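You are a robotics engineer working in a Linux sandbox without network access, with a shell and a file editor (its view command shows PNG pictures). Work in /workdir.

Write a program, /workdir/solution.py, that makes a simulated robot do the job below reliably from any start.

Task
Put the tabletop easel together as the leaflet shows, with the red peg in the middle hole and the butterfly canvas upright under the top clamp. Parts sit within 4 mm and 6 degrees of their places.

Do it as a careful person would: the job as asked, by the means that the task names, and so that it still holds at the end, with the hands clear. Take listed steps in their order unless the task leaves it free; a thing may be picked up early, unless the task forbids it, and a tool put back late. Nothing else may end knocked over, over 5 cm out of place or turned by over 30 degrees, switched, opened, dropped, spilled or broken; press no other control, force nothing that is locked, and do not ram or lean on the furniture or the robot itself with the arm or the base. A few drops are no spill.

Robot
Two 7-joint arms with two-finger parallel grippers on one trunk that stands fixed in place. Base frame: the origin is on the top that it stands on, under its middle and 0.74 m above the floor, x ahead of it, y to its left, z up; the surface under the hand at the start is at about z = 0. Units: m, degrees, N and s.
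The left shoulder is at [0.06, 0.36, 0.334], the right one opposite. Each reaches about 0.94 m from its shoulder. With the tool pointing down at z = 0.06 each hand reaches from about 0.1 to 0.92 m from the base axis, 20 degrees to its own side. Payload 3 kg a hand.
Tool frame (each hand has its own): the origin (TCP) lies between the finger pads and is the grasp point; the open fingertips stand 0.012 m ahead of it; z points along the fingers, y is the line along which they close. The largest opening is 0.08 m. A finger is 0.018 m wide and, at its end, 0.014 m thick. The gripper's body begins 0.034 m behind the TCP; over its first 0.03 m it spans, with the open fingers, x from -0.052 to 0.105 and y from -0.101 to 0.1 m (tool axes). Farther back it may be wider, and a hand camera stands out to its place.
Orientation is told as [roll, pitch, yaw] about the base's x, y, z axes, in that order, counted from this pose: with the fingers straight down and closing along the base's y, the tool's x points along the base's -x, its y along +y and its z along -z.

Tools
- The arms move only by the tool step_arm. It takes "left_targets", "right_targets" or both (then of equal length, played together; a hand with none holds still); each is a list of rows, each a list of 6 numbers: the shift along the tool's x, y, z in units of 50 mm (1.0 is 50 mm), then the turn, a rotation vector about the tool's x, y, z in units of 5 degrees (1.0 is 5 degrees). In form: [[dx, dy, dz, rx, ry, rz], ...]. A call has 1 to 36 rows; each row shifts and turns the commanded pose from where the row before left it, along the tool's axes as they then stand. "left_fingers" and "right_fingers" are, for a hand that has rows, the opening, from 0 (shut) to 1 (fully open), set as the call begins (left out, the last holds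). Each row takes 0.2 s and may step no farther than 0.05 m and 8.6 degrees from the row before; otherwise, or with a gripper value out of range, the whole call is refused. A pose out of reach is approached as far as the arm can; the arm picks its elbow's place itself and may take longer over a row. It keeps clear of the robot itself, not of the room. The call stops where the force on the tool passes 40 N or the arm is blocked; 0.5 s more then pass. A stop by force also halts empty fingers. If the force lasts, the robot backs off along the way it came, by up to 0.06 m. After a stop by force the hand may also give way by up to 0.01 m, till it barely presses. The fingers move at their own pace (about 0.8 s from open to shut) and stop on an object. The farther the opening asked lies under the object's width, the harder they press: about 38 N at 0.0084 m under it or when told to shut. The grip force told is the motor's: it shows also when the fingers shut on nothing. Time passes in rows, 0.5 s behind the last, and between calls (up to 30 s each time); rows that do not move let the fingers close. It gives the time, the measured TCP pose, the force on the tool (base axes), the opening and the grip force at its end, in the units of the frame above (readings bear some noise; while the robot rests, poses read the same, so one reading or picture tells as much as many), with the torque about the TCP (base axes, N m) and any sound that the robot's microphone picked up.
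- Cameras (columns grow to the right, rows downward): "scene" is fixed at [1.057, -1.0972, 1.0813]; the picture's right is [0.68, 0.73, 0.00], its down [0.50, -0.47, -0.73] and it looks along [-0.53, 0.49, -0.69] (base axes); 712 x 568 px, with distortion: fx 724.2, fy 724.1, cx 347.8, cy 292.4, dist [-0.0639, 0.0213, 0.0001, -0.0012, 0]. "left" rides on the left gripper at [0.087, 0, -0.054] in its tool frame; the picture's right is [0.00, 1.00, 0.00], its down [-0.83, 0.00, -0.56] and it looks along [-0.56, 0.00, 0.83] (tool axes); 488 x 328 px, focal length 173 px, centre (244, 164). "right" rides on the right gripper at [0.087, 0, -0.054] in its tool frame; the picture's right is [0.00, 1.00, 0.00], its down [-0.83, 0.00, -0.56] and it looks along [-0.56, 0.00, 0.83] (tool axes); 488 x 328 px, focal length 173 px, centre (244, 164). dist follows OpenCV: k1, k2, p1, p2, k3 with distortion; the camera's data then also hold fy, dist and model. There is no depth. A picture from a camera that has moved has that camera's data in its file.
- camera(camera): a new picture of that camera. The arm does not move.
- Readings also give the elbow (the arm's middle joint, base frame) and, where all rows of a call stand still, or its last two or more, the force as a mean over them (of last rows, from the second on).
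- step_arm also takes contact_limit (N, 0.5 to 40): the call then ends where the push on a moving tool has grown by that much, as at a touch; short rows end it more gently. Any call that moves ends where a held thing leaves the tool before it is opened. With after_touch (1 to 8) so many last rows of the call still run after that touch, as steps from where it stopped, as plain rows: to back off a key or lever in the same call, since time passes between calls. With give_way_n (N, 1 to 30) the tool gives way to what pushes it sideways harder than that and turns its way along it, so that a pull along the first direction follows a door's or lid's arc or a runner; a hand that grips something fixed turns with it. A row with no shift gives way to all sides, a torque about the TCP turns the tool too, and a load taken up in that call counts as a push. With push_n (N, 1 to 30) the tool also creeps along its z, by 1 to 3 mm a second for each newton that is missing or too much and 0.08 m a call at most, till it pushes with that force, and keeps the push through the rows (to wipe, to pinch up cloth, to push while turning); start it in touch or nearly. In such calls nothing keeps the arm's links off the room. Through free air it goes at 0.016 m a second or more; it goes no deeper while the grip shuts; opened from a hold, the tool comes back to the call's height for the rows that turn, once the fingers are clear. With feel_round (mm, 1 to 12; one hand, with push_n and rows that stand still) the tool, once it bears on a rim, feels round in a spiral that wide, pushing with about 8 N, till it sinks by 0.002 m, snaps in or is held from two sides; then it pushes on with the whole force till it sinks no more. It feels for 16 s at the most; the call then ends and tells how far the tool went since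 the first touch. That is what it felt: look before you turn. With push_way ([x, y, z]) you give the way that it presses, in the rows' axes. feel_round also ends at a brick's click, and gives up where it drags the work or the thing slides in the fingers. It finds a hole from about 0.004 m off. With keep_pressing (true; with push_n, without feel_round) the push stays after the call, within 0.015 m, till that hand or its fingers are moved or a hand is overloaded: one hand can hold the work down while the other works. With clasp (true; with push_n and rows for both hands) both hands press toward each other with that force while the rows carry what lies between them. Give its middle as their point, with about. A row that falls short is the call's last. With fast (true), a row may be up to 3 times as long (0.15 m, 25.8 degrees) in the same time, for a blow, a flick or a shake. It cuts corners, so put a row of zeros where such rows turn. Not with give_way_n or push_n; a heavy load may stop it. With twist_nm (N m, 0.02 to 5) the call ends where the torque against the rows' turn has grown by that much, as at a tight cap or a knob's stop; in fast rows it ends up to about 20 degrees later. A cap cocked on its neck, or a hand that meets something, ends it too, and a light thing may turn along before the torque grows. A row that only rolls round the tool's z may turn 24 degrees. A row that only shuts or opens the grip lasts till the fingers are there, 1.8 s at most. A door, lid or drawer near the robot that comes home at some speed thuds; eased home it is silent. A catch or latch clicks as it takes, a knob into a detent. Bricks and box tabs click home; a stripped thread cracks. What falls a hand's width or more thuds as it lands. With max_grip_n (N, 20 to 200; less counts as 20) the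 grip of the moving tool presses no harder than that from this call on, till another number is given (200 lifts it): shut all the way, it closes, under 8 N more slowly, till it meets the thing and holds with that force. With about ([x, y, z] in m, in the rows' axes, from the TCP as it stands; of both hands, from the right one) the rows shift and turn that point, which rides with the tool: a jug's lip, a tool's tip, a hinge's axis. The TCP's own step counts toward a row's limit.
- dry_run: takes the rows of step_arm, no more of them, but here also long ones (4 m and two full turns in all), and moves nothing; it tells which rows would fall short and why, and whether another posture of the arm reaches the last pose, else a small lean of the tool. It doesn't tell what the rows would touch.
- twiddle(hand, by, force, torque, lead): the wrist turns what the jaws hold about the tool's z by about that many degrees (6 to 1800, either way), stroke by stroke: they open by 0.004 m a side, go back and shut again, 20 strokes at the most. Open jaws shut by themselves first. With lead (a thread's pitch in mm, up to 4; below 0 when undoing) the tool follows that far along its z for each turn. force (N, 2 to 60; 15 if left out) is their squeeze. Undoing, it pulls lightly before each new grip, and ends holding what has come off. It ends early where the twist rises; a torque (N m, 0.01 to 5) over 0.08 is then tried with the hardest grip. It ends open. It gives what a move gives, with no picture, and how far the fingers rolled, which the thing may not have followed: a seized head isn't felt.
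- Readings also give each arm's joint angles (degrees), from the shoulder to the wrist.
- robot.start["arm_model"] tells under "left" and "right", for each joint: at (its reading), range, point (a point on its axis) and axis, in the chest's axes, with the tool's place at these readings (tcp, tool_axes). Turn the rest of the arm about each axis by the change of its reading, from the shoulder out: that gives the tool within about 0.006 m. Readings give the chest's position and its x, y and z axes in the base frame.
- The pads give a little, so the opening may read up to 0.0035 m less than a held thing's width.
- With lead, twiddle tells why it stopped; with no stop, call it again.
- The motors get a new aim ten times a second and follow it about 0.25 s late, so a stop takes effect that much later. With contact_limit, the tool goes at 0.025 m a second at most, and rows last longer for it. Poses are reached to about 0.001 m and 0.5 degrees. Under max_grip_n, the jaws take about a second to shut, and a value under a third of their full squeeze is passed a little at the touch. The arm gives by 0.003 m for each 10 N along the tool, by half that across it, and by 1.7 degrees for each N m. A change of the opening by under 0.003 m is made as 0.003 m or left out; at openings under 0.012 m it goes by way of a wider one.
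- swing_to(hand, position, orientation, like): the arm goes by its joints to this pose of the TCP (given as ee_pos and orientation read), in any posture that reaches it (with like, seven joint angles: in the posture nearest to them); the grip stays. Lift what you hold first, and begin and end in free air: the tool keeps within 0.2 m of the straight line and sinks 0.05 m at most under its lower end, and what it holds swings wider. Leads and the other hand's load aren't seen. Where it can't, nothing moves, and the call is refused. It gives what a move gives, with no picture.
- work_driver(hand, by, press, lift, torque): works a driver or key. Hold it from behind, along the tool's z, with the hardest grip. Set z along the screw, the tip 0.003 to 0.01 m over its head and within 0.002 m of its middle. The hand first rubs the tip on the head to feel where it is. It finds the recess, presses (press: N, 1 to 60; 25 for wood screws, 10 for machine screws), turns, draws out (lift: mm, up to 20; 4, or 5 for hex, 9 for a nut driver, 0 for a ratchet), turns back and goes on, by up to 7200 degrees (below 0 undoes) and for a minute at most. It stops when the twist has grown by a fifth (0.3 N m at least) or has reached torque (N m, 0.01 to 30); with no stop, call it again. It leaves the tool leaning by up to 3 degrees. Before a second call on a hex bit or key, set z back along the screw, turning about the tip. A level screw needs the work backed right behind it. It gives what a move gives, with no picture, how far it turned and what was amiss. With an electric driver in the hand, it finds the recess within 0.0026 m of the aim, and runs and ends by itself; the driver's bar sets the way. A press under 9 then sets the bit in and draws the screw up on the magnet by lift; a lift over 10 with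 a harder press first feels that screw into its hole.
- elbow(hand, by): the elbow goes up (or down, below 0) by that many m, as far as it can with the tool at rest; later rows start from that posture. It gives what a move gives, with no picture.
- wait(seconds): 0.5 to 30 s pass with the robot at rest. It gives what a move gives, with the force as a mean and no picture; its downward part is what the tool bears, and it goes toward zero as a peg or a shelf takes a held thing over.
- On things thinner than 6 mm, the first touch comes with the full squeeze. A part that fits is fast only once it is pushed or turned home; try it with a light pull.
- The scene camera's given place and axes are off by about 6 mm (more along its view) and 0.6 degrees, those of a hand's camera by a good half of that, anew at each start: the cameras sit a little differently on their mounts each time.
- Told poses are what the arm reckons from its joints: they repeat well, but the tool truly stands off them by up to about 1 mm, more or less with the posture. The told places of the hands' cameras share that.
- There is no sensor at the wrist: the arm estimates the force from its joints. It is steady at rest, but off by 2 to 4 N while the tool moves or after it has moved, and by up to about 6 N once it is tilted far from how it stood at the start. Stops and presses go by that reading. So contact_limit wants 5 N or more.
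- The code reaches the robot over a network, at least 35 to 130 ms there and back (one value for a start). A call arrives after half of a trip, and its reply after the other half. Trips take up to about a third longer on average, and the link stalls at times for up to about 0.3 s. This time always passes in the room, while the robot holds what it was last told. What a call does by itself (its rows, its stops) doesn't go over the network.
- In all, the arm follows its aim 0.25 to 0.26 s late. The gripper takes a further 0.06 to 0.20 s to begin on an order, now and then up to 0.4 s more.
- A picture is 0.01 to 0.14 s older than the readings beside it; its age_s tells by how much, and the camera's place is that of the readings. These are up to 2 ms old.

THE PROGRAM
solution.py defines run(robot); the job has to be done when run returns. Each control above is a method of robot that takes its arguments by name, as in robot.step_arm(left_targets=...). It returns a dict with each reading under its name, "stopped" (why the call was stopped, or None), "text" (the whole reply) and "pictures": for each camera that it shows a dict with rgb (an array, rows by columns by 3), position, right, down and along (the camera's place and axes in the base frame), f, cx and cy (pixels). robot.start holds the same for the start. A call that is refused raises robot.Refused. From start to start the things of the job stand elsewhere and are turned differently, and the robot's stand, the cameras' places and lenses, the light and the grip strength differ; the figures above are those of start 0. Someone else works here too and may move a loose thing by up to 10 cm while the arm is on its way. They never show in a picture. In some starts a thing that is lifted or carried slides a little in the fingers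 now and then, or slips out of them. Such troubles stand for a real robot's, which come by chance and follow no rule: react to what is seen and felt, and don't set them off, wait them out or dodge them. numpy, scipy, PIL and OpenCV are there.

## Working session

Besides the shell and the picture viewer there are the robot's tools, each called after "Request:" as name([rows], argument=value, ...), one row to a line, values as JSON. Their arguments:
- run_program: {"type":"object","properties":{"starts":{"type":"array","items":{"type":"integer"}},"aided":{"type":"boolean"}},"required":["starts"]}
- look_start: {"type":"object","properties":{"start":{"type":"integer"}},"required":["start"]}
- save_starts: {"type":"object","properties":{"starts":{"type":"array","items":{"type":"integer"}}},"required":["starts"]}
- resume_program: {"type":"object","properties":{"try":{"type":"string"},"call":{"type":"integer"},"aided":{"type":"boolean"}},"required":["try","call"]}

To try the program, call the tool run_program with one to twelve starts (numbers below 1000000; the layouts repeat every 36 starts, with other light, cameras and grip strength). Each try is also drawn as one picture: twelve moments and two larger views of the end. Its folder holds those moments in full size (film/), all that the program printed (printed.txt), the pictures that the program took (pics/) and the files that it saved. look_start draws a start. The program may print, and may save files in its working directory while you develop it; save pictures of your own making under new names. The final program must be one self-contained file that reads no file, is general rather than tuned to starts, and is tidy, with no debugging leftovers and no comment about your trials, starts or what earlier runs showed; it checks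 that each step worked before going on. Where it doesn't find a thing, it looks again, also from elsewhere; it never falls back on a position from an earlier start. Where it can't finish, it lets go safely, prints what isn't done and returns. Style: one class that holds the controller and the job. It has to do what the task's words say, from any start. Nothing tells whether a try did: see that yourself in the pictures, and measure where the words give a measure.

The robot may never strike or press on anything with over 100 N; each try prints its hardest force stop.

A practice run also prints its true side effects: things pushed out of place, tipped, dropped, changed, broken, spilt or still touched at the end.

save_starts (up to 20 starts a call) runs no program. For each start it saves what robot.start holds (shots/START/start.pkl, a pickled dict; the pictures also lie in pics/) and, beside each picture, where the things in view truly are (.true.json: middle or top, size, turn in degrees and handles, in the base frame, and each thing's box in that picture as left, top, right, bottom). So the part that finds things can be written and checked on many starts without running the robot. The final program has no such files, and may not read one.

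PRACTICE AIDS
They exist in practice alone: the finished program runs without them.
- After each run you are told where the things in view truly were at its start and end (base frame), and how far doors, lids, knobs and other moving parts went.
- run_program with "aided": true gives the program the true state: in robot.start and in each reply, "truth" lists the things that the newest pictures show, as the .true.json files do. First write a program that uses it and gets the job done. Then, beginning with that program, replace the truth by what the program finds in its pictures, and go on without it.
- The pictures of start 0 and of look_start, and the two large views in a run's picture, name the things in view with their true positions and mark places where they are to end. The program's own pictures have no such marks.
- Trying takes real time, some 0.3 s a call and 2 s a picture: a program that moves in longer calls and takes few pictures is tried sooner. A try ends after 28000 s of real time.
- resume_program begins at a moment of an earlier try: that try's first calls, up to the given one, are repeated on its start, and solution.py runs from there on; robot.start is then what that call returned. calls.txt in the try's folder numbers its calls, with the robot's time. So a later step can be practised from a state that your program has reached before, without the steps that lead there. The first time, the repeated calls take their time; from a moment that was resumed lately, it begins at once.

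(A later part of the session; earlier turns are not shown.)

```bash
cd /workdir && ls dev | head -100 && wc -l dev/core.py dev/job.py && cat dev/mk.sh && cat dev/core.py | head -420
```

```text
all.pkl
all36.pkl
arm.py
b20.pkl
base.py
core.py
core_v2.py
core_v3.py
core_v4.py
core_v5.py
core_v6.py
dry.py
e1.py
e2.py
e3.py
e4.py
e5.py
e6.py
easel.py
easel_v1.py
ed.py
exp_corner.py
exp_peg.py
fit1.py
fit2.py
foot.pkl
geo.py
job.py
job_v2.py
job_v3.py
job_v4.py
job_v5.py
job_v6.py
kin.py
log.py
mk.sh
mont.py
n.sh
off.py
plan.py
plan1.py
plan2.py
pm.py
poses.pkl
rect.py
show.py
t.py
t1.py
t10.py
t11.py
t12.py
t13.py
t14.py
t15.py
t16.py
t17.py
t18.py
t19.py
t2.py
t20.py
t21.py
t22.py
t23.py
t24.py
t25.py
t26.py
t27.py
t28.py
t29.py
t3.py
t30.py
t31.py
t32.py
t33.py
t34.py
t35.py
t36.py
t37.py
t4.py
t40.py
t41.py
t42.py
t43.py
t44.py
t45.py
t46.py
t47.py
t48.py
t49.py
t5.py
t50.py
t51.py
t52.py
t53.py
t54.py
t55.py
t6.py
t7.py
t8.py
t9.py
  911 dev/core.py
  422 dev/job.py
 1333 total
#!/bin/bash
# usage: mk.sh [run call]
cd /workdir; cat dev/core.py dev/job.py > dev/easel.py
cat dev/easel.py dev/log.py > solution.py
if [ -n "$1" ]; then echo "RESUME = ('$1', $2)" >> solution.py; else echo "RESUME = None" >> solution.py; fi
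python3 -m py_compile solution.py && python3 -m pyflakes dev/easel.py 2>/dev/null; true
"""Puts the tabletop easel together with the right arm, guided by its hand camera.

Lengths are in mm and angles in degrees. A pose is a 4x4 matrix, and a box is the 4x4 matrix
that maps the cube [-1, 1]^3 onto it. In a part's frame x is its width, -y its front and z up.
"""
import contextlib
import itertools

import cv2
import numpy as np
from numpy.linalg import inv, norm
from scipy.spatial.transform import Rotation


def move(x=0.0, y=0.0, z=0.0):
    pose = np.eye(4)
    pose[:3, 3] = x, y, z
    return pose


def turn(axes, degrees):
    pose = np.eye(4)
    pose[:3, :3] = Rotation.from_euler(axes, degrees, degrees=True).as_matrix()
    return pose


def twist(six):
    """The pose for a shift and a rotation vector."""
    pose = move(*six[:3])
    pose[:3, :3] = Rotation.from_rotvec(six[3:], degrees=True).as_matrix()
    return pose


def untwist(pose):
    return np.r_[pose[:3, 3], Rotation.from_matrix(pose[:3, :3]).as_rotvec(degrees=True)]


def apply(pose, points):
    return np.asarray(points) @ pose[:3, :3].T + pose[:3, 3]


def pointing(point, into, ahead, tilt):
    """The tool at a point: its fingers point along into, tilted towards ahead, the side that its camera is on."""
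    pose = move(*point)
    pose[:3, :3] = np.c_[ahead, np.cross(into, ahead), into]
    return pose @ turn('y', tilt)


def blocks(*spans):
    """Boxes from spans (x0, x1, y0, y1, z0, z1)."""
    return np.array([move(*np.add(s[::2], s[1::2]) / 2) @ np.diag([*np.abs(np.subtract(s[1::2], s[::2])) / 2, 1])
                     for s in spans]).reshape(-1, 4, 4)


def collar(half, front, back, low, high):
    """Four boxes round the hole that takes the mast."""
    x, y = 12.4, 8.4
    return blocks((-half, -x, front, back, low, high), (x, half, front, back, low, high),
                  (-x, x, front, -y, low, high), (-x, x, y, back, low, high))


X, Y, Z = np.eye(3)
DOWN = turn('y', 180)
LENS = np.array([87, 0, -54])
STEPS = ('foot', 'mast', 'peg', 'ledge', 'canvas', 'clamp')
SOCKET, SOCKET_DEPTH = move(0, 28.5, 66.2) @ turn('x', -12), 40
MAST, HOLES = 290, (62, 88, 114)
SHAPES = {
    'foot': np.r_[blocks((-87, -63, -95, 95, 0, 18.3), (63, 87, -95, 95, 0, 18.3), (-63, 63, -85.6, -61.3, 0, 16.5),
                         (-63, 63, -11.6, 56.4, 0, 16.5)), SOCKET @ collar(28, -20, 20, -56, 0)],
    'mast': blocks((-12, 12, -8, 8, 0, MAST - 3.5), (-9.5, 9.5, -5.5, 5.5, MAST - 3.5, MAST)),
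    'peg': blocks((-6, 6, -18, 0, -6, 6), (-2.5, 2.5, 0, 20, -2.5, 2.5)),
    'ledge': np.r_[collar(24, -36, 19, 0, 18), blocks((-75, -24, -36, -3.8, 0, 18), (24, 75, -36, -3.8, 0, 18),
                                                      (-75, 75, -36, -29.6, 18, 25))],
    'canvas': blocks((-65, 65, -8.5, 8.5, 0, 130)),
    'clamp': np.r_[collar(26, -36, 19, 0, 18), blocks((-26, 26, -36, -29.6, -7, 0))],
    'board': blocks((-170, 170, -105, 105, 0, 6)),
    'leaflet': move(0, -96, 0) @ turn('x', -19.5) @ blocks((-210, 210, 0, 3, 0, 281)),
}
MIDDLES = {'foot': (0, 0, 10), 'mast': (0, 0, 145), 'peg': (0, -5, 0), 'ledge': (0, -15, 9), 'canvas': (0, 0, 65),
           'clamp': (0, -8.5, 9), 'board': (0, 0, 3), 'leaflet': (0, -96, 0)}
# The rests, rails and cradle on the parts board.
FIXTURES = blocks((-118, -108, -2, 32, 6, 13), (108, 118, -2, 32, 6, 13), (15, 105, 62, 98, 6, 20),
                  (32, 39, -78, -37, 6, 14), (64, 71, -78, -37, 6, 14), (104, 136, -72, -59, 6, 9))
TABLE = blocks((-500, 1200, -1200, 1200, -100, 0))
# The trunk, the arms' bases and the furniture beyond the table.
ROOM = blocks((-22, 22, -22, 22, 0, 1200), (-130, 75, -48, 48, 0, 110), (-90, 140, -450, -270, 0, 200),
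              (-90, 140, 270, 450, 0, 200), (440, 1000, 100, 700, -700, 200))
BALLS = np.array([70, 65, 65, 75, 85, 85, 55])
HAND = blocks((-20, 20, -102, 102, -50, -36), (-32, 32, -102, 102, -104, -50), (-52, -28, -16, 16, -85, -47))
WRIST = np.r_[blocks((-44, 44, -44, 44, -210, -104), (-35, 35, -95, -44, -160, -110), (28, 85, -10, 10, -100, -70)),
              move(93, 0, -68.5) @ turn('y', -34) @ blocks((-12, 12, -14, 14, -17, 17))]
# Each part's host, and its place on the host.
PLACES = {'mast': ('foot', SOCKET @ move(z=-SOCKET_DEPTH)), 'peg': ('mast', move(0, -8, HOLES[1])),
          'ledge': ('mast', move(z=HOLES[1] + 8.5)), 'canvas': ('ledge', move(0, -17.5, 18)),
          'clamp': ('mast', move(z=HOLES[1] + 8.5 + 18 + 130))}
# How each thing lies at first, and a mix of red, green and blue in which its top stands out.
RESTS = {'foot': move(), 'board': move(), 'leaflet': move(), 'mast': move(145, 0, 21) @ turn('zy', (-90, -90)),
         'peg': move(z=14.5), 'ledge': move(z=6), 'clamp': move(z=12), 'canvas': move(z=6)}
# The ways in which a fallen part may come to rest: turns about x and y, and the height of what it lies on.
FALLS = {'foot': [(0, 0, 3)], 'mast': [(90, 0, 3), (0, 90, 3), (90, 0, 18), (0, 90, 18)], 'peg': [(0, 0, 3), (90, 0, 3)],
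         'ledge': [(x, 0, 3) for x in (0, 180, 90, -90)] + [(0, 0, 18)],
         'canvas': [(x, 0, 3) for x in (0, 25, 45, 62, 74, 82, 90)] + [(90, 0, 20)],
         'clamp': [(x, 0, 3) for x in (0, 180, 90, -90)] + [(0, 90, 3), (0, -90, 3)]}
# The turns that leave the canvas's outline as it is.
TWINS = {'canvas': [move(z=65) @ turn('yz', (a, b)) @ move(z=-65) for a in (0, 90, 180, 270) for b in (0, 180)]}
# Where a part can be held however it lies: a point, the axis along which the fingers close, and the width.
HOLDS = {'foot': [], 'mast': [((0, 0, z), axis, width) for z in (100, 145, 190) for axis, width in ((X, 24), (Y, 16))],
         'peg': [((0, -9, 0), X, 17), ((0, -9, 0), Z, 17)], 'canvas': [((x, 0, z), Y, 17) for x in (-48, 48) for z in (17, 113)],
         'ledge': [((0, 8, 9), X, 48), ((0, -8.5, 9), Y, 55)]
         + [(point, axis, width) for x in (-50, 50) for point, axis, width in (((x, -19.9, 9), Y, 32.2), ((x, -33, 12.5), Z, 25))],
         'clamp': [((0, -8.5, 9), X, 52), ((0, -8.5, 9), Y, 55), ((0, 10, 9), Z, 18)]}
# Level spots on and beside the board, in its frame.
SPOTS = (-40, -20, 6), (-255, -40, 0), (255, -10, 0), (255, 60, 0)
BERTHS = {'mast': move(0, 15) @ turn('z', 180), 'peg': move(120, -55), 'canvas': move(60, 80)}
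TINTS = {'peg': [(0.6, -0.9, 0.3)], 'board': [(-1, 0, 1)], 'leaflet': [(-0.5, 0, 1)]}
WOOD = [(1, 0, -1), (0.33, 0.33, 0.33)]
TABLE_TOP, TABLE_BACK = (100, 580, -900, 180), (-150, 250, -950, -500)
# Camera places for the survey, each with the hand's heading and pitch.
OUTLOOKS = (((420, -550, 330), -95, 15), ((350, -580, 380), -10, 20), ((400, -620, 320), 70, 15),
            ((420, -270, 320), 95, 15), ((370, -260, 380), 10, 20), ((420, -120, 330), -55, 15))
SEEDS = np.array([[a, -10, 0, 120, b, 60, c] for a in (-40, 30) for b in (-70, 0, 70) for c in (-150, -45, 60)], float)
PARKED = move(550, 170, 550) @ DOWN, np.array([22.0, 0, 0, 85, 0, 95, 22])
HOVER, HINGE, LEAN, CORNER = 60, 120, 15, np.array([12, 8])
TILTS, TRIES, SEEN = np.arange(-45, 53, 7.5), 24, 0.36


class Easel:
    """The arm's controller, its sight and the job."""

    def __init__(self, robot):
        self.robot = robot
        self.edges = {name: self.outline(name) for name in SHAPES}
        self.poses, self.built = {}, []
        self.target = self.held = self.in_hand = self.held_width = self.pickup = None
        self.misses, self.fumbles, self.easel_lost = 0, 0, False
        self.random = np.random.default_rng(0)
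        self.reply = robot.start
        self.use('right')
        picture = robot.start['pictures']['right']
        camera = move(*np.multiply(picture['position'], 1000))
        camera[:3, :3] = Rotation.from_matrix(np.c_[picture['right'], picture['down'], picture['along']]).as_matrix()
        self.mount = inv(self.tool) @ camera

    # ---- The arm's model

    def use(self, hand):
        """Makes this the arm that is moved and planned for. The other one stands still and is kept clear of."""
        self.load_arm('left' if hand == 'right' else 'right')
        self.other_arm = self.limbs(self.joints)
        self.load_arm(hand)

    def load_arm(self, hand):
        start, self.hand = self.robot.start, hand
        self.read(self.reply)
        self.aim, model = self.tool, start['arm_model'][hand]
        chest = move(*np.multiply(start['chest position'], 1000))
        chest[:3, :3] = np.transpose(start['chest axes'])
        self.zero, self.limits = np.array(model['at']), np.array(model['range'])
        self.pivots = apply(chest, np.multiply(model['point'], 1000))
        self.axes = np.array(model['axis']) @ chest[:3, :3].T
        self.axes /= norm(self.axes, axis=1, keepdims=True)
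        self.flange = chest @ move(*np.multiply(model['tcp'], 1000))
        self.flange[:3, :3] = Rotation.from_matrix(chest[:3, :3] @ np.transpose(model['tool_axes'])).as_matrix()

    def forward(self, postures):
        """Tool poses, joint places and joint axes for rows of joint angles."""
        count = len(postures)
        spins = Rotation.from_rotvec(((postures - self.zero)[..., None] * self.axes).reshape(-1, 3), degrees=True)
        spins = spins.as_matrix().reshape(count, 7, 3, 3)
        link = np.tile(np.eye(4), (count, 1, 1))
        points, axes = np.empty((2, count, 7, 3))
        for i in range(7):
            points[:, i], axes[:, i] = link[:, :3, :3] @ self.pivots[i] + link[:, :3, 3], link[:, :3, :3] @ self.axes[i]
            link[:, :3, :3] = link[:, :3, :3] @ spins[:, i]
            link[:, :3, 3] = points[:, i] - link[:, :3, :3] @ self.pivots[i]
        return link @ self.flange, points, axes

    def strain(self, postures):
        """How awkward postures are, and the slope of that."""
        low = np.maximum(35 - (postures - self.limits[:, 0]), 0)
        high = np.maximum(35 - (self.limits[:, 1] - postures), 0)
        weights = np.array([0.3, 0, 1, 0, 0.4, 0, 0]) / 90 ** 2
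        return (((low ** 2 + high ** 2) / 400 + weights * postures ** 2).sum(1),
                2 * ((high - low) / 400 + weights * postures))

    def inverse(self, pose, postures, steps=40):
        """Easy postures that reach the pose, each found from one of those given, and which of them do reach it."""
        for step in range(steps):
            tools, points, axes = self.forward(postures)
            twists = Rotation.from_matrix(pose[:3, :3] @ tools[:, :3, :3].transpose(0, 2, 1)).as_rotvec()
            error = np.c_[(pose[:3, 3] - tools[:, :3, 3]) / 250, twists]
            jacobian = np.concatenate([np.cross(axes, tools[:, None, :3, 3] - points) / 250, axes], axis=2)
            solver = jacobian @ inv(jacobian.transpose(0, 2, 1) @ jacobian + 0.005 * np.eye(6))
            ease = -np.clip(3 * self.strain(postures)[1], -0.1, 0.1) * (step < steps - 6)
            change = ease + (solver @ (error - (ease[:, None] @ jacobian)[:, 0])[..., None])[..., 0]
            change *= np.minimum(1, 0.4 / (np.abs(change).max(1, keepdims=True) + 1e-9))
            postures = np.clip(postures + np.degrees(change), self.limits[:, 0] + 4, self.limits[:, 1] - 4)
        return postures, np.abs(error).max(1) < 0.003

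    # ---- Clearance

    @staticmethod
    def gaps(boxes, others):
        """For each box a lower bound of its distance from the others, by separating axes."""
        a, b = boxes.reshape(-1, 4, 4), others
        faces = b[:, :3, :3] / norm(b[:, :3, :3], axis=1, keepdims=True)
        apart = (np.abs(np.einsum('ijk,jkl->ijl', a[:, None, :3, 3] - b[:, :3, 3], faces)) - norm(b[:, :3, :3], axis=1)
                 - np.abs(a[:, None, :3, :3].transpose(0, 1, 3, 2) @ faces).sum(2)).max(2)
        i, j = np.nonzero(apart < 30)
        u, v = a[i, :3, :3].transpose(0, 2, 1), b[j, :3, :3].transpose(0, 2, 1)
        axes = np.concatenate([u, v, np.cross(u[:, :, None], v[:, None]).reshape(-1, 9, 3) + 1e-9], axis=1)
        axes /= norm(axes, axis=2, keepdims=True)
        spread = np.abs(axes @ np.concatenate([u, v], axis=1).transpose(0, 2, 1)).sum(2)
        apart[i, j] = (np.abs(axes @ (a[i, :3, 3] - b[j, :3, 3])[..., None])[..., 0] - spread).max(1)
        return apart.min(1).reshape(boxes.shape[:-2])

    @staticmethod
    def fingers(inner, outer):
        """The room that the fingers take between two openings."""
        return blocks(*[(-x, x, side * inner / 2, side * (outer / 2 + thick), low, high) for side in (-1, 1)
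                        for x, thick, low, high in ((9, 14, -8, 12), (10, 20, -22, -8), (11, 26, -36, -22))])

    def obstacles(self, *without):
        boxes = [self.other_arm, TABLE, ROOM] + [pose @ SHAPES[name] for name, pose in self.poses.items() if name not in (*without, self.held)]
        if 'board' in self.poses:
            boxes.append(self.poses['board'] @ FIXTURES)
        return np.concatenate(boxes)

    def balls(self, postures):
        """The middles of a row of balls that stand for forearm and wrist, as poses."""
        points = self.forward(postures)[1]
        balls = np.tile(np.eye(4), (len(points), len(BALLS), 1, 1))
        balls[..., :3, 3] = np.stack([points[:, 3] + share * (points[:, 4] - points[:, 3]) for share in np.linspace(0, 1, 6)]
                                     + [points[:, 6]], axis=1)
        return balls

    def limbs(self, posture):
        """Boxes that stand for the arm from its elbow to its fingertips."""
        cubes = self.balls(posture[None])[0] @ blocks(*0.8 * np.outer(BALLS, (-1, 1) * 3))
        return np.r_[cubes, self.forward(posture[None])[0][0] @ np.r_[HAND, WRIST, self.fingers(0, 80)]]

    def arm_gaps(self, postures, obstacles):
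        """The clearance of forearm and wrist; the elbow also has to stay clear of the wall behind."""
        balls = self.balls(postures)
        return np.minimum((self.gaps(balls, obstacles) - BALLS).min(1), balls[:, 0, 0, 3] + 130)

    def posture(self, poses, obstacles, seeds=SEEDS):
        """The cost of following the poses in turn, and the best posture to begin in."""
        first = postures = seeds
        cost = np.zeros(len(seeds))
        for index, pose in enumerate(poses):
            before = postures
            postures, reached = self.inverse(pose, before, 20 if index else 40)
            if index:
                reached &= np.abs(postures - before).max(1) < 70
            else:
                first = postures
            cost += np.where(reached, self.strain(postures)[0], np.inf) / len(poses)
            cost += np.where(self.arm_gaps(postures, obstacles) > 5, 0, np.inf)
            if np.isinf(cost).all():
                break
        cost += 0.1 * (((first - self.joints) / 90) ** 2).sum(1)
        return cost.min(), first[cost.argmin()]

    # ---- Motion

    def read(self, reply):
        self.reply = reply
        self.tool = move(*np.multiply(reply[f'{self.hand}_ee_pos'], 1000)) @ turn('xyz', reply[f'{self.hand}_orientation']) @ DOWN
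        self.joints = np.array(reply[f'{self.hand}_joint angles'])
        self.opening = reply[f'{self.hand}_grip_width'] * 1000

    def accept(self, reply, aim):
        """Takes in the reply to a move that aimed the tool at a pose, and returns why it was stopped, if it was."""
        self.read(reply)
        self.aim = self.tool if reply['stopped'] else aim @ twist(0.3 * untwist(inv(aim) @ self.tool))
        if self.held and self.opening < self.held_width - 5:
            name, self.held = self.held, None
            self.poses.pop(name)
            raise RuntimeError(f'the {name} slipped out of the fingers')
        return reply['stopped']

    def swing(self, pose, posture):
        """Moves the arm by its joints, and tells whether it found a way."""
        angles = Rotation.from_matrix((pose @ DOWN)[:3, :3]).as_euler('xyz', degrees=True)
        try:
            reply = self.robot.swing_to(hand=self.hand, position=(pose[:3, 3] / 1000).tolist(), orientation=angles.tolist(),
                                        like=[float(angle) for angle in posture])
        except self.robot.Refused:
            return False
        if self.accept(reply, pose):
            raise RuntimeError(f'the {self.hand} arm was stopped on its way')
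        return True

    @staticmethod
    def rows(poses):
        return [(untwist(inv(a) @ b) / (50, 50, 50, 5, 5, 5)).round(6).tolist() for a, b in zip(poses, poses[1:])]

    @staticmethod
    def line(start, end, step, angle=6):
        """Poses on the straight way from one to another, the last included, at most a step and an angle apart."""
        way = untwist(inv(start) @ end)
        count = int(max(norm(way[:3]) / step, norm(way[3:]) / angle)) + 1
        return [start @ twist(way * (k + 1) / count) for k in range(count)]

    def step(self, **arguments):
        try:
            self.read(self.robot.step_arm(**arguments))
        except self.robot.Refused as refusal:
            raise RuntimeError(f'the arm refused a move: {refusal}') from refusal
        return self.reply

    def follow(self, poses, **options):
        """Steps the tool through poses, a row for each, and returns why it was stopped, if it was."""
        rows = self.rows([self.aim, *poses])
        for k in range(0, len(rows), 36):
            if self.accept(self.step(**{f'{self.hand}_targets': rows[k:k + 36]}, **options), poses[:k + 36][-1]):
                return self.reply['stopped']
        return ''

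    def slide(self, goal, step=20.0, touch=None, about=(0, 0, 0)):
        """Moves a point of the tool straight to the goal, so many mm a row, and tells whether it was stopped."""
        start, way = self.aim @ move(*about), untwist(inv(self.aim @ move(*about)) @ goal @ move(*about))
        count = int(max(norm(goal[:3, 3] - self.aim[:3, 3]) / step, norm(way[3:]) / 6)) + 1
        poses = [start @ twist(way * (k + 1) / count) @ inv(move(*about)) for k in range(count)]
        stopped = self.follow(poses, **({'contact_limit': touch} if touch else {}))
        if "row's line" in stopped:
            share = apply(inv(start) @ self.tool, about) @ way[:3] / (way[:3] @ way[:3] + 1e-6)
            self.aim = start @ twist(way * share) @ inv(move(*about))
        return bool(stopped)

    def jaws(self, opening):
        self.follow([self.aim], **{f'{self.hand}_fingers': min(opening / 80, 1.0)})

    def hand_gaps(self, tools, obstacles):
        """The clearance of the hand and its load at each tool pose."""
        body = [HAND, WRIST, self.fingers(self.opening, self.opening)]
        if self.held:
            body.append(self.in_hand @ SHAPES[self.held])
        return self.gaps(np.array(tools)[:, None] @ np.concatenate(body), obstacles).min(1)

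    def open_air(self, pose, obstacles):
        """The lowest pose straight above this one where the hand and its load have room to swing."""
        poses = [move(z=rise) @ pose for rise in range(0, 220, 10)]
        gaps = self.hand_gaps(poses, obstacles)
        passable = np.minimum.accumulate(gaps) > min(gaps[0], 4) - 1
        return poses[np.argmax(np.minimum(gaps, 25) * passable)]

    @staticmethod
    def between(start, end, step):
        """Postures on the way from one to another, the last included, at most a step apart."""
        return np.linspace(start, end, int(norm(end - start) / step) + 2)[1:]

    def rate(self, stops, obstacles):
        """The cost of a route, and by what share it lacks clearance. A load should stay low and well inside the table."""
        postures = np.concatenate([stops[:1]] + [self.between(a, b, 4) for a, b in zip(stops, stops[1:])])
        tools = self.forward(postures)[0]
        gaps = np.minimum(self.hand_gaps(tools, obstacles), self.arm_gaps(postures, obstacles) + 20)
        near_ends = np.minimum(gaps[[0, -1]] - 2, 18) + 0.6 * norm(postures[:, None] - stops[[0, -1]], axis=2)
        wanted = np.minimum(near_ends.min(1), {None: 45, 'foot': 25}.get(self.held, 35))
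        lack = np.maximum((wanted - gaps) / np.maximum(wanted, 15), 0)
        exposure = np.full(len(tools), 40.0)
        if self.held:
            x, _, z, _ = (tools @ self.in_hand @ (*MIDDLES[self.held], 1)).T
            exposure += z + 0.7 * np.maximum(x - self.poses['board'][0, 3], 0)
        return 10 * lack.max() + lack.sum() + exposure.sum() / 1000, lack.max()

    def route(self, start, end, obstacles):
        """Postures that lead clear of everything from one posture to another, found by shifting stops on the way."""
        def shifted(posture, shift):
            return self.inverse(move(*shift) @ self.forward(posture[None])[0][0], posture[None], 10)[0][0]

        stops = np.array([start + share * (end - start) for share in (0, 0.15, 0.5, 0.8, 1)])
        cost, lack = self.rate(stops, obstacles)
        if lack < 0.05 and not self.held:
            return [start, end]
        heights = self.forward(stops)[0][:, 2, 3]
        lowered = np.array([start, *[shifted(stops[k], (min(heights[[0, 4]]) - heights[k]) * Z) for k in (1, 2, 3)], end])
        cost, lack, stops = min((cost, lack, stops), (*self.rate(lowered, obstacles), lowered), key=lambda option: option[0])
        for trial in range(500):
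            tried, (first, last) = stops.copy(), np.sort(self.random.integers(1, 4, 2))
            shift = self.random.normal(0, self.random.choice((15, 40, 120)), 3)
            tried[first:last + 1] = [shifted(stop, shift) for stop in stops[first:last + 1]]
            cost, lack, stops = min((cost, lack, stops), (*self.rate(tried, obstacles), tried), key=lambda option: option[0])
            if lack < 0.1 + trial / 1000 and trial >= (200 if self.held else 20):
                return stops
        raise RuntimeError('no clear way was found')

    def advance(self, start, end):
        """Takes the arm from one posture to the next: a load in slow rows, the empty hand in a swing."""
        tools = self.forward(self.between(start, end, 2))[0]
        if self.held or not self.swing(tools[-1], end):
            if 'force' in self.follow(tools):
                raise RuntimeError('the hand met something on its way')
            self.probe(f'advance {np.abs(self.joints - end).max():.0f}')
            if np.abs(self.joints - end).max() > 12:
                self.swing(tools[-1], end)
        if norm((self.tool - tools[-1])[:3, 3]) > 15:
            raise RuntimeError('the arm fell short on its way')

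    def travel(self, pose, posture=None):
        """Rises to open air, moves the arm over and comes down to the pose."""
        obstacles = self.obstacles()
        if posture is None:
            cost, posture = self.posture([pose], obstacles)
            if np.isinf(cost):
                raise RuntimeError('a pose is out of reach')
        raised, above = self.open_air(self.aim, obstacles), self.open_air(pose, obstacles)
        if raised[2, 3] > self.aim[2, 3] + 1:
            self.slide(raised)
        stops = self.route(self.joints, self.inverse(above, posture[None])[0][0], obstacles)
        stops = [stops[0], *np.concatenate([self.between(a, b, 70) for a, b in zip(stops, stops[1:])])]
        for start, end in zip(stops, stops[1:]):
            self.advance(start, end)
        if above[2, 3] > pose[2, 3] + 1 and self.slide(pose, touch=8):
            raise RuntimeError('the hand met something on its way down')

    # ---- Sight
```

```bash
cd /workdir && sed -n 420,680p dev/core.py
```

```text
    @staticmethod
    def outline(name):
        """Points along a thing's bevelled edges, each with the normals of the two faces that meet there."""
        def spoke(k):
            return np.array([np.cos(k * np.pi / 12), 0, np.sin(k * np.pi / 12)])

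        def rim(radius, y, z, face, sense=1, step=1):
            return [(radius * spoke(k) + (0, y, z), face * Y, sense * spoke(k)) for k in np.arange(0, 24, step)]

        if name == 'peg':
            sides = [((8.5 if y < 0 else 3.75) * spoke(k) + y * Y, spoke(k - 0.5), spoke(k + 0.5))
                     for k in range(24) for y in np.arange(-16.5, 16, 1.5)]
            return np.array(rim(8.7, -17.3, 0, -1, step=0.4) + rim(8.7, 0, 0, 1, step=0.4) + rim(2.6, 20, 0, 1, step=3) + sides)
        found, unit = [], inv(SHAPES[name])
        for box, axis, s, t in itertools.product(SHAPES[name], range(3), (-1, 1), (-1, 1)):
            u, v, w = box[:3, axis], s * box[:3, (axis + 1) % 3], t * box[:3, (axis + 2) % 3]
            count = int(norm(u)) + 1
            points = box[:3, 3] + v + w + np.outer((2 * np.arange(count) + 1) / count - 1, u)
            v, w = v / norm(v), w / norm(w)
            for side in (v - w, w - v, v + w):
                local = (points + 0.2 * side) @ unit[:, :3, :3].transpose(0, 2, 1) + unit[:, None, :3, 3]
                points = points[~(np.abs(local) <= 1).all(2).any(0)]
            found += [(point - 0.25 * (v + w), v, w) for point in points]
        if name == 'mast':
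            for z, side in itertools.product(HOLES, (-1, 1)):
                found += rim(4, 8 * side, z, side, -1)
        return np.array(found)

    @staticmethod
    def hidden(boxes, points, eye):
        unit = inv(boxes)
        spin, length = unit[:, :3, :3].transpose(0, 2, 1), norm(eye - points, axis=1)
        start, way = points @ spin + unit[:, None, :3, 3], (eye - points) / length[:, None] @ spin + 1e-12
        enter, leave = ((-np.sign(way) - start) / way).max(2), ((np.sign(way) - start) / way).min(2)
        return (np.minimum(leave, length) - np.maximum(enter, 0) > 0.4).any(0)

    def look(self):
        picture = self.robot.camera(camera='right')['pictures']['right']
        hand = np.r_[HAND, self.fingers(self.opening - 2, self.opening + 4)]
        return {'image': cv2.GaussianBlur(picture['rgb'].astype(np.float32), (0, 0), 0.6), 'tool': self.tool,
                'f': picture['f'], 'centre': np.array([picture['cx'], picture['cy']]) - 0.5,
                'hand': self.tool @ move(1.5, 0, 1.5) @ hand}

    def project(self, view, points):
        """Pixels, places in the camera's frame, and which points are in the picture."""
        local = apply(inv(view['tool'] @ self.mount), points)
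        pixels = local[:, :2] / np.maximum(local[:, 2:], 1) * view['f'] + view['centre']
        return pixels, local, (local[:, 2] > 20) & (np.abs(pixels - view['centre']) < view['centre'] - 4).all(1)

    @staticmethod
    def colours(view, pixels):
        return cv2.remap(view['image'], pixels.astype(np.float32), None, cv2.INTER_LINEAR, borderMode=cv2.BORDER_REPLICATE)

    def visible(self, view, name, pose, boxes):
        edges, eye = self.edges[name], (view['tool'] @ self.mount)[:3, 3]
        points, normals = apply(pose, edges[:, 0]), edges[:, 1:] @ pose[:3, :3].T
        facing = np.einsum('nij,nj->ni', normals, eye - points) > 0
        sharp = ((normals[:, 0] * normals[:, 1]).sum(1) < 0.5) & (name != 'peg')
        _, local, inside = self.project(view, points)
        stride = 1 if name == 'peg' else np.clip(local[:, 2] // 120, 1, 3)
        keep = inside & facing.any(1) & (sharp | ~facing.all(1)) & (np.arange(len(points)) % stride == 0)
        keep[keep] = ~self.hidden(np.r_[boxes, view['hand']], (points + 0.25 * normals.sum(1))[keep], eye)
        return edges[keep]

    def match(self, view, name, pose, edges, reach):
        """For each edge point the nearest clear edge in the picture: its pixel, its outward normal and a weight."""
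        points = apply(pose, edges[:, 0])
        pixels = self.project(view, points)[0]
        along = self.project(view, points + np.cross(edges[:, 1], edges[:, 2]) @ pose[:3, :3].T)[0] - pixels
        along /= norm(along, axis=1, keepdims=True) + 1e-9
        across, steps = along[:, ::-1] * (1, -1), np.arange(-reach - 1, reach + 1.1, 0.5)
        outward = self.project(view, points + (edges[:, 1] + edges[:, 2]) @ pose[:3, :3].T)[0] - pixels
        across *= np.where((across * outward).sum(1, keepdims=True) < 0, -1, 1)
        line = pixels[:, None] + steps[:, None] * across[:, None]
        profile = sum(self.colours(view, line + k * along[:, None]) for k in (-1, 0, 1)) / 3
        contrast = 200 * norm(profile[:, 3:-1] - profile[:, 1:-3], axis=2) / (profile[:, 2:-2].mean(2) + 60)
        slope = norm(profile[:, 2:] ** 1.5 - profile[:, :-2] ** 1.5, axis=2)
        left, middle, right, steps = slope[:, :-2], slope[:, 1:-1], slope[:, 2:], steps[2:-2]
        merit = ((middle >= left) & (middle > right)) * np.minimum(contrast, 25) * np.exp(-1.4 * (steps / reach) ** 2)
        if name == 'peg':
            # The glossy head mirrors things, so on it only a step from red to another colour counts.
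            red = profile @ (1, -2, 1) / (profile.sum(2) + 20)
            merit *= (edges[:, :1, 1] > 0) | (red[:, 4:] < np.minimum(red[:, :-4] - 0.03, 0.15))
        pick = np.arange(len(points)), merit.argmax(1)
        shift = steps[pick[1]] + 0.25 * (left - right)[pick] / np.minimum((left - 2 * middle + right)[pick], -1e-6)
        weight = np.clip((contrast[pick] - 4) / 12, 0, 1) * (merit[pick] > 0)
        return pixels + (shift * (weight > 0))[:, None] * across, across, weight

    def fit(self, views, groups, reaches=(6, 4, 2.5, 1.5), calibrate=False):
        """Fits things to the edges in the pictures, and with calibrate also the camera's seat on the hand.

        A group moves as one: it is a dict of guessed poses, a frame, and its slack in that frame.
        Returns the poses and their support, the share of the visible edges that the pictures bear out.
        """
        poses = {name: pose for group in groups for name, pose in group[0].items()}
        slack = np.concatenate([group[2] for group in groups] + [(4, 4, 8, 1, 1, 1) if calibrate else [1e-4] * 6])
        state, mount = np.zeros(len(slack)), self.mount
        for reach in reaches:
            boxes = np.concatenate([pose @ SHAPES[name] for name, pose in {**self.poses, **poses}.items()
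                                    if name != 'board' or name in poses])
            pairs = []
            for k, (members, frame, _) in enumerate(groups):
                for name, view in itertools.product(members, views):
                    edges = self.visible(view, name, poses[name], boxes)
                    if len(edges):
                        pairs.append((slice(6 * k, 6 * k + 6), frame, name, view, edges[:, 0],
                                      *self.match(view, name, poses[name], edges, reach)))
            for _ in range(3):
                matrix, vector = np.diag(slack ** -2.0), -state / slack ** 2
                for own, frame, name, view, points, found, across, weight in pairs:
                    pixels, local, _ = self.project(view, apply(poses[name], points))
                    error = ((found - pixels) * across).sum(1)
                    pull = np.c_[across, -(across * local[:, :2]).sum(1) / local[:, 2]] * view['f'] / local[:, 2:]
                    to_frame = inv(frame) @ view['tool'] @ self.mount
                    push, lever = pull @ to_frame[:3, :3].T, apply(to_frame, local) - state[own][:3]
                    jacobian = np.zeros((len(points), len(state)))
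                    jacobian[:, own] = np.c_[push, np.radians(np.cross(lever, push))]
                    jacobian[:, -6:] = -np.c_[pull, np.radians(np.cross(local, pull))]
                    trust = weight / (1 + (4 * error / reach) ** 2)
                    # Blur makes a thing look a little fatter or thinner; that must not count as distance.
                    swell = trust @ jacobian / (trust.sum() + 1) * ((name, self.held) != ('peg', 'peg'))
                    matrix += jacobian.T @ (trust[:, None] * (jacobian - swell))
                    vector += (jacobian - swell).T @ (trust * error)
                state += np.linalg.solve(matrix, vector)
                if calibrate:
                    self.mount = mount @ twist(state[-6:])
                for k, (members, frame, _) in enumerate(groups):
                    for name, pose in members.items():
                        poses[name] = frame @ twist(state[6 * k:6 * k + 6]) @ inv(frame) @ pose
        borne, count = 0, 10
        for _, _, name, view, points, found, across, weight in pairs:
            error = ((found - self.project(view, apply(poses[name], points))[0]) * across).sum(1)
            error -= np.clip(weight @ error / (weight.sum() + 5), -1, 1)
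            # Edges that run in a rare direction count for more, as they alone tell a shift along the others.
            rarity = (((across @ across[::len(across) // 100 + 1].T) ** 8).mean(1) + 0.002) ** -0.5
            borne += len(points) * np.average(weight * np.exp(-0.5 * (error / 0.6) ** 2), weights=rarity)
            count += len(points)
        return poses, borne / count

    def refit(self, views, members, frame, slack, shifts):
        """The best fit of a group from guesses that are shifted in its frame."""
        groups = [({name: guess @ inv(frame) @ pose for name, pose in members.items()}, guess, slack)
                  for guess in (frame @ twist(shift) for shift in shifts)]
        return max((self.fit(views, [group]) for group in groups), key=lambda option: option[1])

    @staticmethod
    def lying(name, pose, give=0):
        """The group for a thing that lies on the table, with at least so much give in its height and tilt."""
        height, tilt = {'ledge': (4, 8), 'clamp': (4, 8), 'canvas': (2, 2), 'peg': (0.3, 0.2)}.get(name, (1, 0.2))
        tilt = tilt if name == 'peg' else max(tilt, give / 2)
        return {name: pose}, move(*apply(pose, MIDDLES[name])), (10, 10, max(height, give), tilt, tilt, 8)

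    def neighbours(self, name):
        """The boxes of things that a part cannot overlap. A big part may have shoved the loose ones aside."""
        others = ['foot'] + list(STEPS[max(len(self.built), 1):]) * (name not in ('mast', 'canvas'))
        return np.concatenate([TABLE] + [self.poses[other] @ SHAPES[other] for other in others if other in self.poses.keys() - {name}])

    def sweep(self, views, name, rest, area, count, cell=2.5):
        """The places and headings in the area where the outline of a thing's top fits the pictures best."""
        points, normals = apply(rest, self.edges[name][:, 0]), self.edges[name][:, 1:] @ rest[:3, :3].T
        rim = (normals[:, :, 2].min(1) < 0.01) & (normals[:, :, 2].max(1) > 0.01)
        rim &= points[:, 2] < 1 if name == 'leaflet' else ~self.hidden(rest @ SHAPES[name], points + 0.25 * normals.sum(1), 1e4 * Z)
        pick = np.flatnonzero(rim)[::rim.sum() // 90 + 1]
        points, inward = points[pick], np.angle(-normals[pick].sum(1) @ (1, 1j, 0))
        # Wood may look lighter or darker than the table: with its angle doubled, an edge counts the same either way.
        fold = 1 if name in TINTS else 2
        levels, pad = np.round(points[:, 2] / 4) * 4, int(norm(points[:, :2], axis=1).max() / cell) + 2
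        xs, ys = (np.arange(area[i] - pad * cell, area[i + 1] + pad * cell, cell) for i in (0, 2))
        floor, slopes = np.stack(np.meshgrid(xs, ys, [0], indexing='ij'), -1).reshape(-1, 3), {}
        taken = self.hidden(self.neighbours(name), floor + max(levels.min() - 17, 0) * Z, 1e5 * Z).reshape(len(xs), -1)
        free = 1 - cv2.dilate(taken.astype(np.uint8), np.ones((3, 3)))
        for level in np.unique(levels):
            total = seen = 0
            for view in views:
                pixels, local, inside = self.project(view, floor + level * Z)
                image = self.colours(view, pixels.reshape(len(xs), -1, 2)) @ np.float32(TINTS.get(name, WOOD)).T
                slope = np.array(np.gradient(np.atleast_3d(cv2.GaussianBlur(image, (0, 0), 0.8)), axis=(0, 1)))
                weight = (inside & (pixels[:, 1] < 280)) * (300 / np.maximum(norm(local, axis=1), 100)) ** 4
                weight = np.float32(weight).reshape(len(xs), -1, 1)
                total = total + weight * slope / (norm(slope, axis=(0, 3))[..., None] + 6)
                seen = seen + weight
            slope = (total[0] + 1j * total[1]) / (seen + 0.05)
            slope = free * (slope ** fold).sum(2) / (norm(slope, axis=2) + 1e-6) ** (fold - 1)
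            slopes[level] = [cv2.GaussianBlur(np.float32(part), (0, 0), 0.8) for part in (slope.real, slope.imag)]
        rows, columns, found = len(xs) - 2 * pad, len(ys) - 2 * pad, []
        for yaw in np.arange(0, 360, np.clip(200 / pad, 2.5, 15)):
            spin, score = turn('z', yaw)[:2, :2].T, np.zeros((rows, columns), np.float32)
            cells = np.round(points[:, :2] @ spin / cell).astype(int) + pad
            for (i, j), normal, level in zip(cells, np.complex64(np.exp(1j * fold * (inward + np.radians(yaw)))), levels):
                for share, slope in zip((normal.real, normal.imag), slopes[level]):
                    score += share * slope[i:i + rows, j:j + columns]
            for _ in range(2):
                i, j = np.unravel_index(score.argmax(), score.shape)
                found.append((score[i, j], xs[i + pad], ys[j + pad], yaw))
                score[max(i - 6, 0):i + 7, max(j - 6, 0):j + 7] = -1e3
        best, half = [], 45 if name in TWINS and np.abs(rest[2, :3]).max() > 0.999 else 180
        for _, x, y, yaw in sorted(found, reverse=True):
            if all(np.hypot(x - u, y - v) > 12 or abs((yaw - w + half) % (2 * half) - half) > 25 for u, v, w in best):
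                best.append((x, y, yaw))
                if len(best) == count:
                    break
        return [move(x, y) @ turn('z', yaw) @ rest for x, y, yaw in best]

    def marks(self, views, name, pose):
        """From 0 to 1, how well the colours fit: the mast's dark holes, or the upright butterfly's spots and wings."""
        if name not in ('mast', 'canvas'):
            return 1.0
        shares = []
        for view in views:
            eye = apply(inv(pose), (view['tool'] @ self.mount)[:3, 3])
            if name == 'mast':
                points = [(0, 8 * np.sign(eye[1]), z + beside) for beside in (0, 12) for z in HOLES]
            else:
                points = [(side * x, -8.5, z) for x, z in ((23.5, 81), (32.5, 90), (30, 56)) for side in (-1, 1)]
            pixels, _, inside = self.project(view, apply(pose, points))
            red, green, blue = self.colours(view, pixels[None])[0].T
            if inside.all() and name == 'mast':
                shares.append(np.mean(red[:3] < 0.7 * red[3:]))
            elif inside.all() and eye[1] < -0.2 * norm(eye):
                shares.append(np.mean([red[:2] > 1.4 * blue[:2], blue[2:4] > 1.15 * green[2:4],
                                       green[4:] > np.maximum(1.2 * red, 0.87 * blue)[4:]]))
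        return max(shares, default=0.4 if name == 'canvas' else 0.0)

    def falls(self, name):
        poses = [(turn('xy', spin) @ inv(move(*MIDDLES[name])), height) for *spin, height in FALLS[name]]
        return [move(z=height - apply(pose, self.edges[name][:, 0])[:, 2].min()) @ pose for pose, height in poses]

    def search(self, views, name, rests, area=TABLE_TOP, give=0):
        """Finds a part in its berth or in an area, resting in one of these ways, and tells whether it did."""
        def rated(poses, support):
            free = self.gaps(poses[name] @ SHAPES[name], self.neighbours(name)).min() > -5
            return max(((free * support * (0.6 + 0.4 * self.marks(views, name, twin)), twin)
                        for twin in poses[name] @ TWINS.get(name, [move()])), key=lambda option: option[0])

        guesses = [self.poses.pop(name)] if name in self.poses else []
        if not views:
            return False
        guesses += [guess for rest in rests for guess in self.sweep(views, name, rest, area, 6)]
        if name in BERTHS:
            guesses += [self.poses['board'] @ turn('z', spin) @ BERTHS[name] @ RESTS[name] for spin in (0, 180)]
        options = sorted((rated(*self.fit(views, [self.lying(name, guess, give)], (4, 3, 2, 1.5))) for guess in guesses),
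                         key=lambda option: -option[0])
        for _, pose in options[:4] if name in ('ledge', 'clamp') or give else ():
            members, frame, slack = self.lying(name, pose, give)
            tilts = [(0, 0, 0, tilt.real, tilt.imag, 0) for tilt in 1.25 * slack[3] * np.exp(2j * np.pi * np.arange(6) / 6)]
            options.append(rated(*self.refit(views, members, frame, slack, tilts)))
        support, pose = max(options, key=lambda option: option[0])
        self.probe(f'found {support:.2f}')
        self.poses.update({name: pose} if support > 0.4 else {})
        return support > 0.4

    def look_round(self, outlooks, rise=0):
        """A view from each outlook that can be reached, raised by at least so much and out of the way of things."""
        views = []
        for place, heading, pitch in outlooks:
            lowest = move(*place) @ turn('yz', (pitch, heading)) @ DOWN @ move(*-LENS)
            poses = np.array([move(z=height) @ lowest for height in range(rise, 200, 30)])
            for pose in poses[self.hand_gaps(poses, self.obstacles()) > 30][:1]:
                try:
                    self.travel(pose)
```

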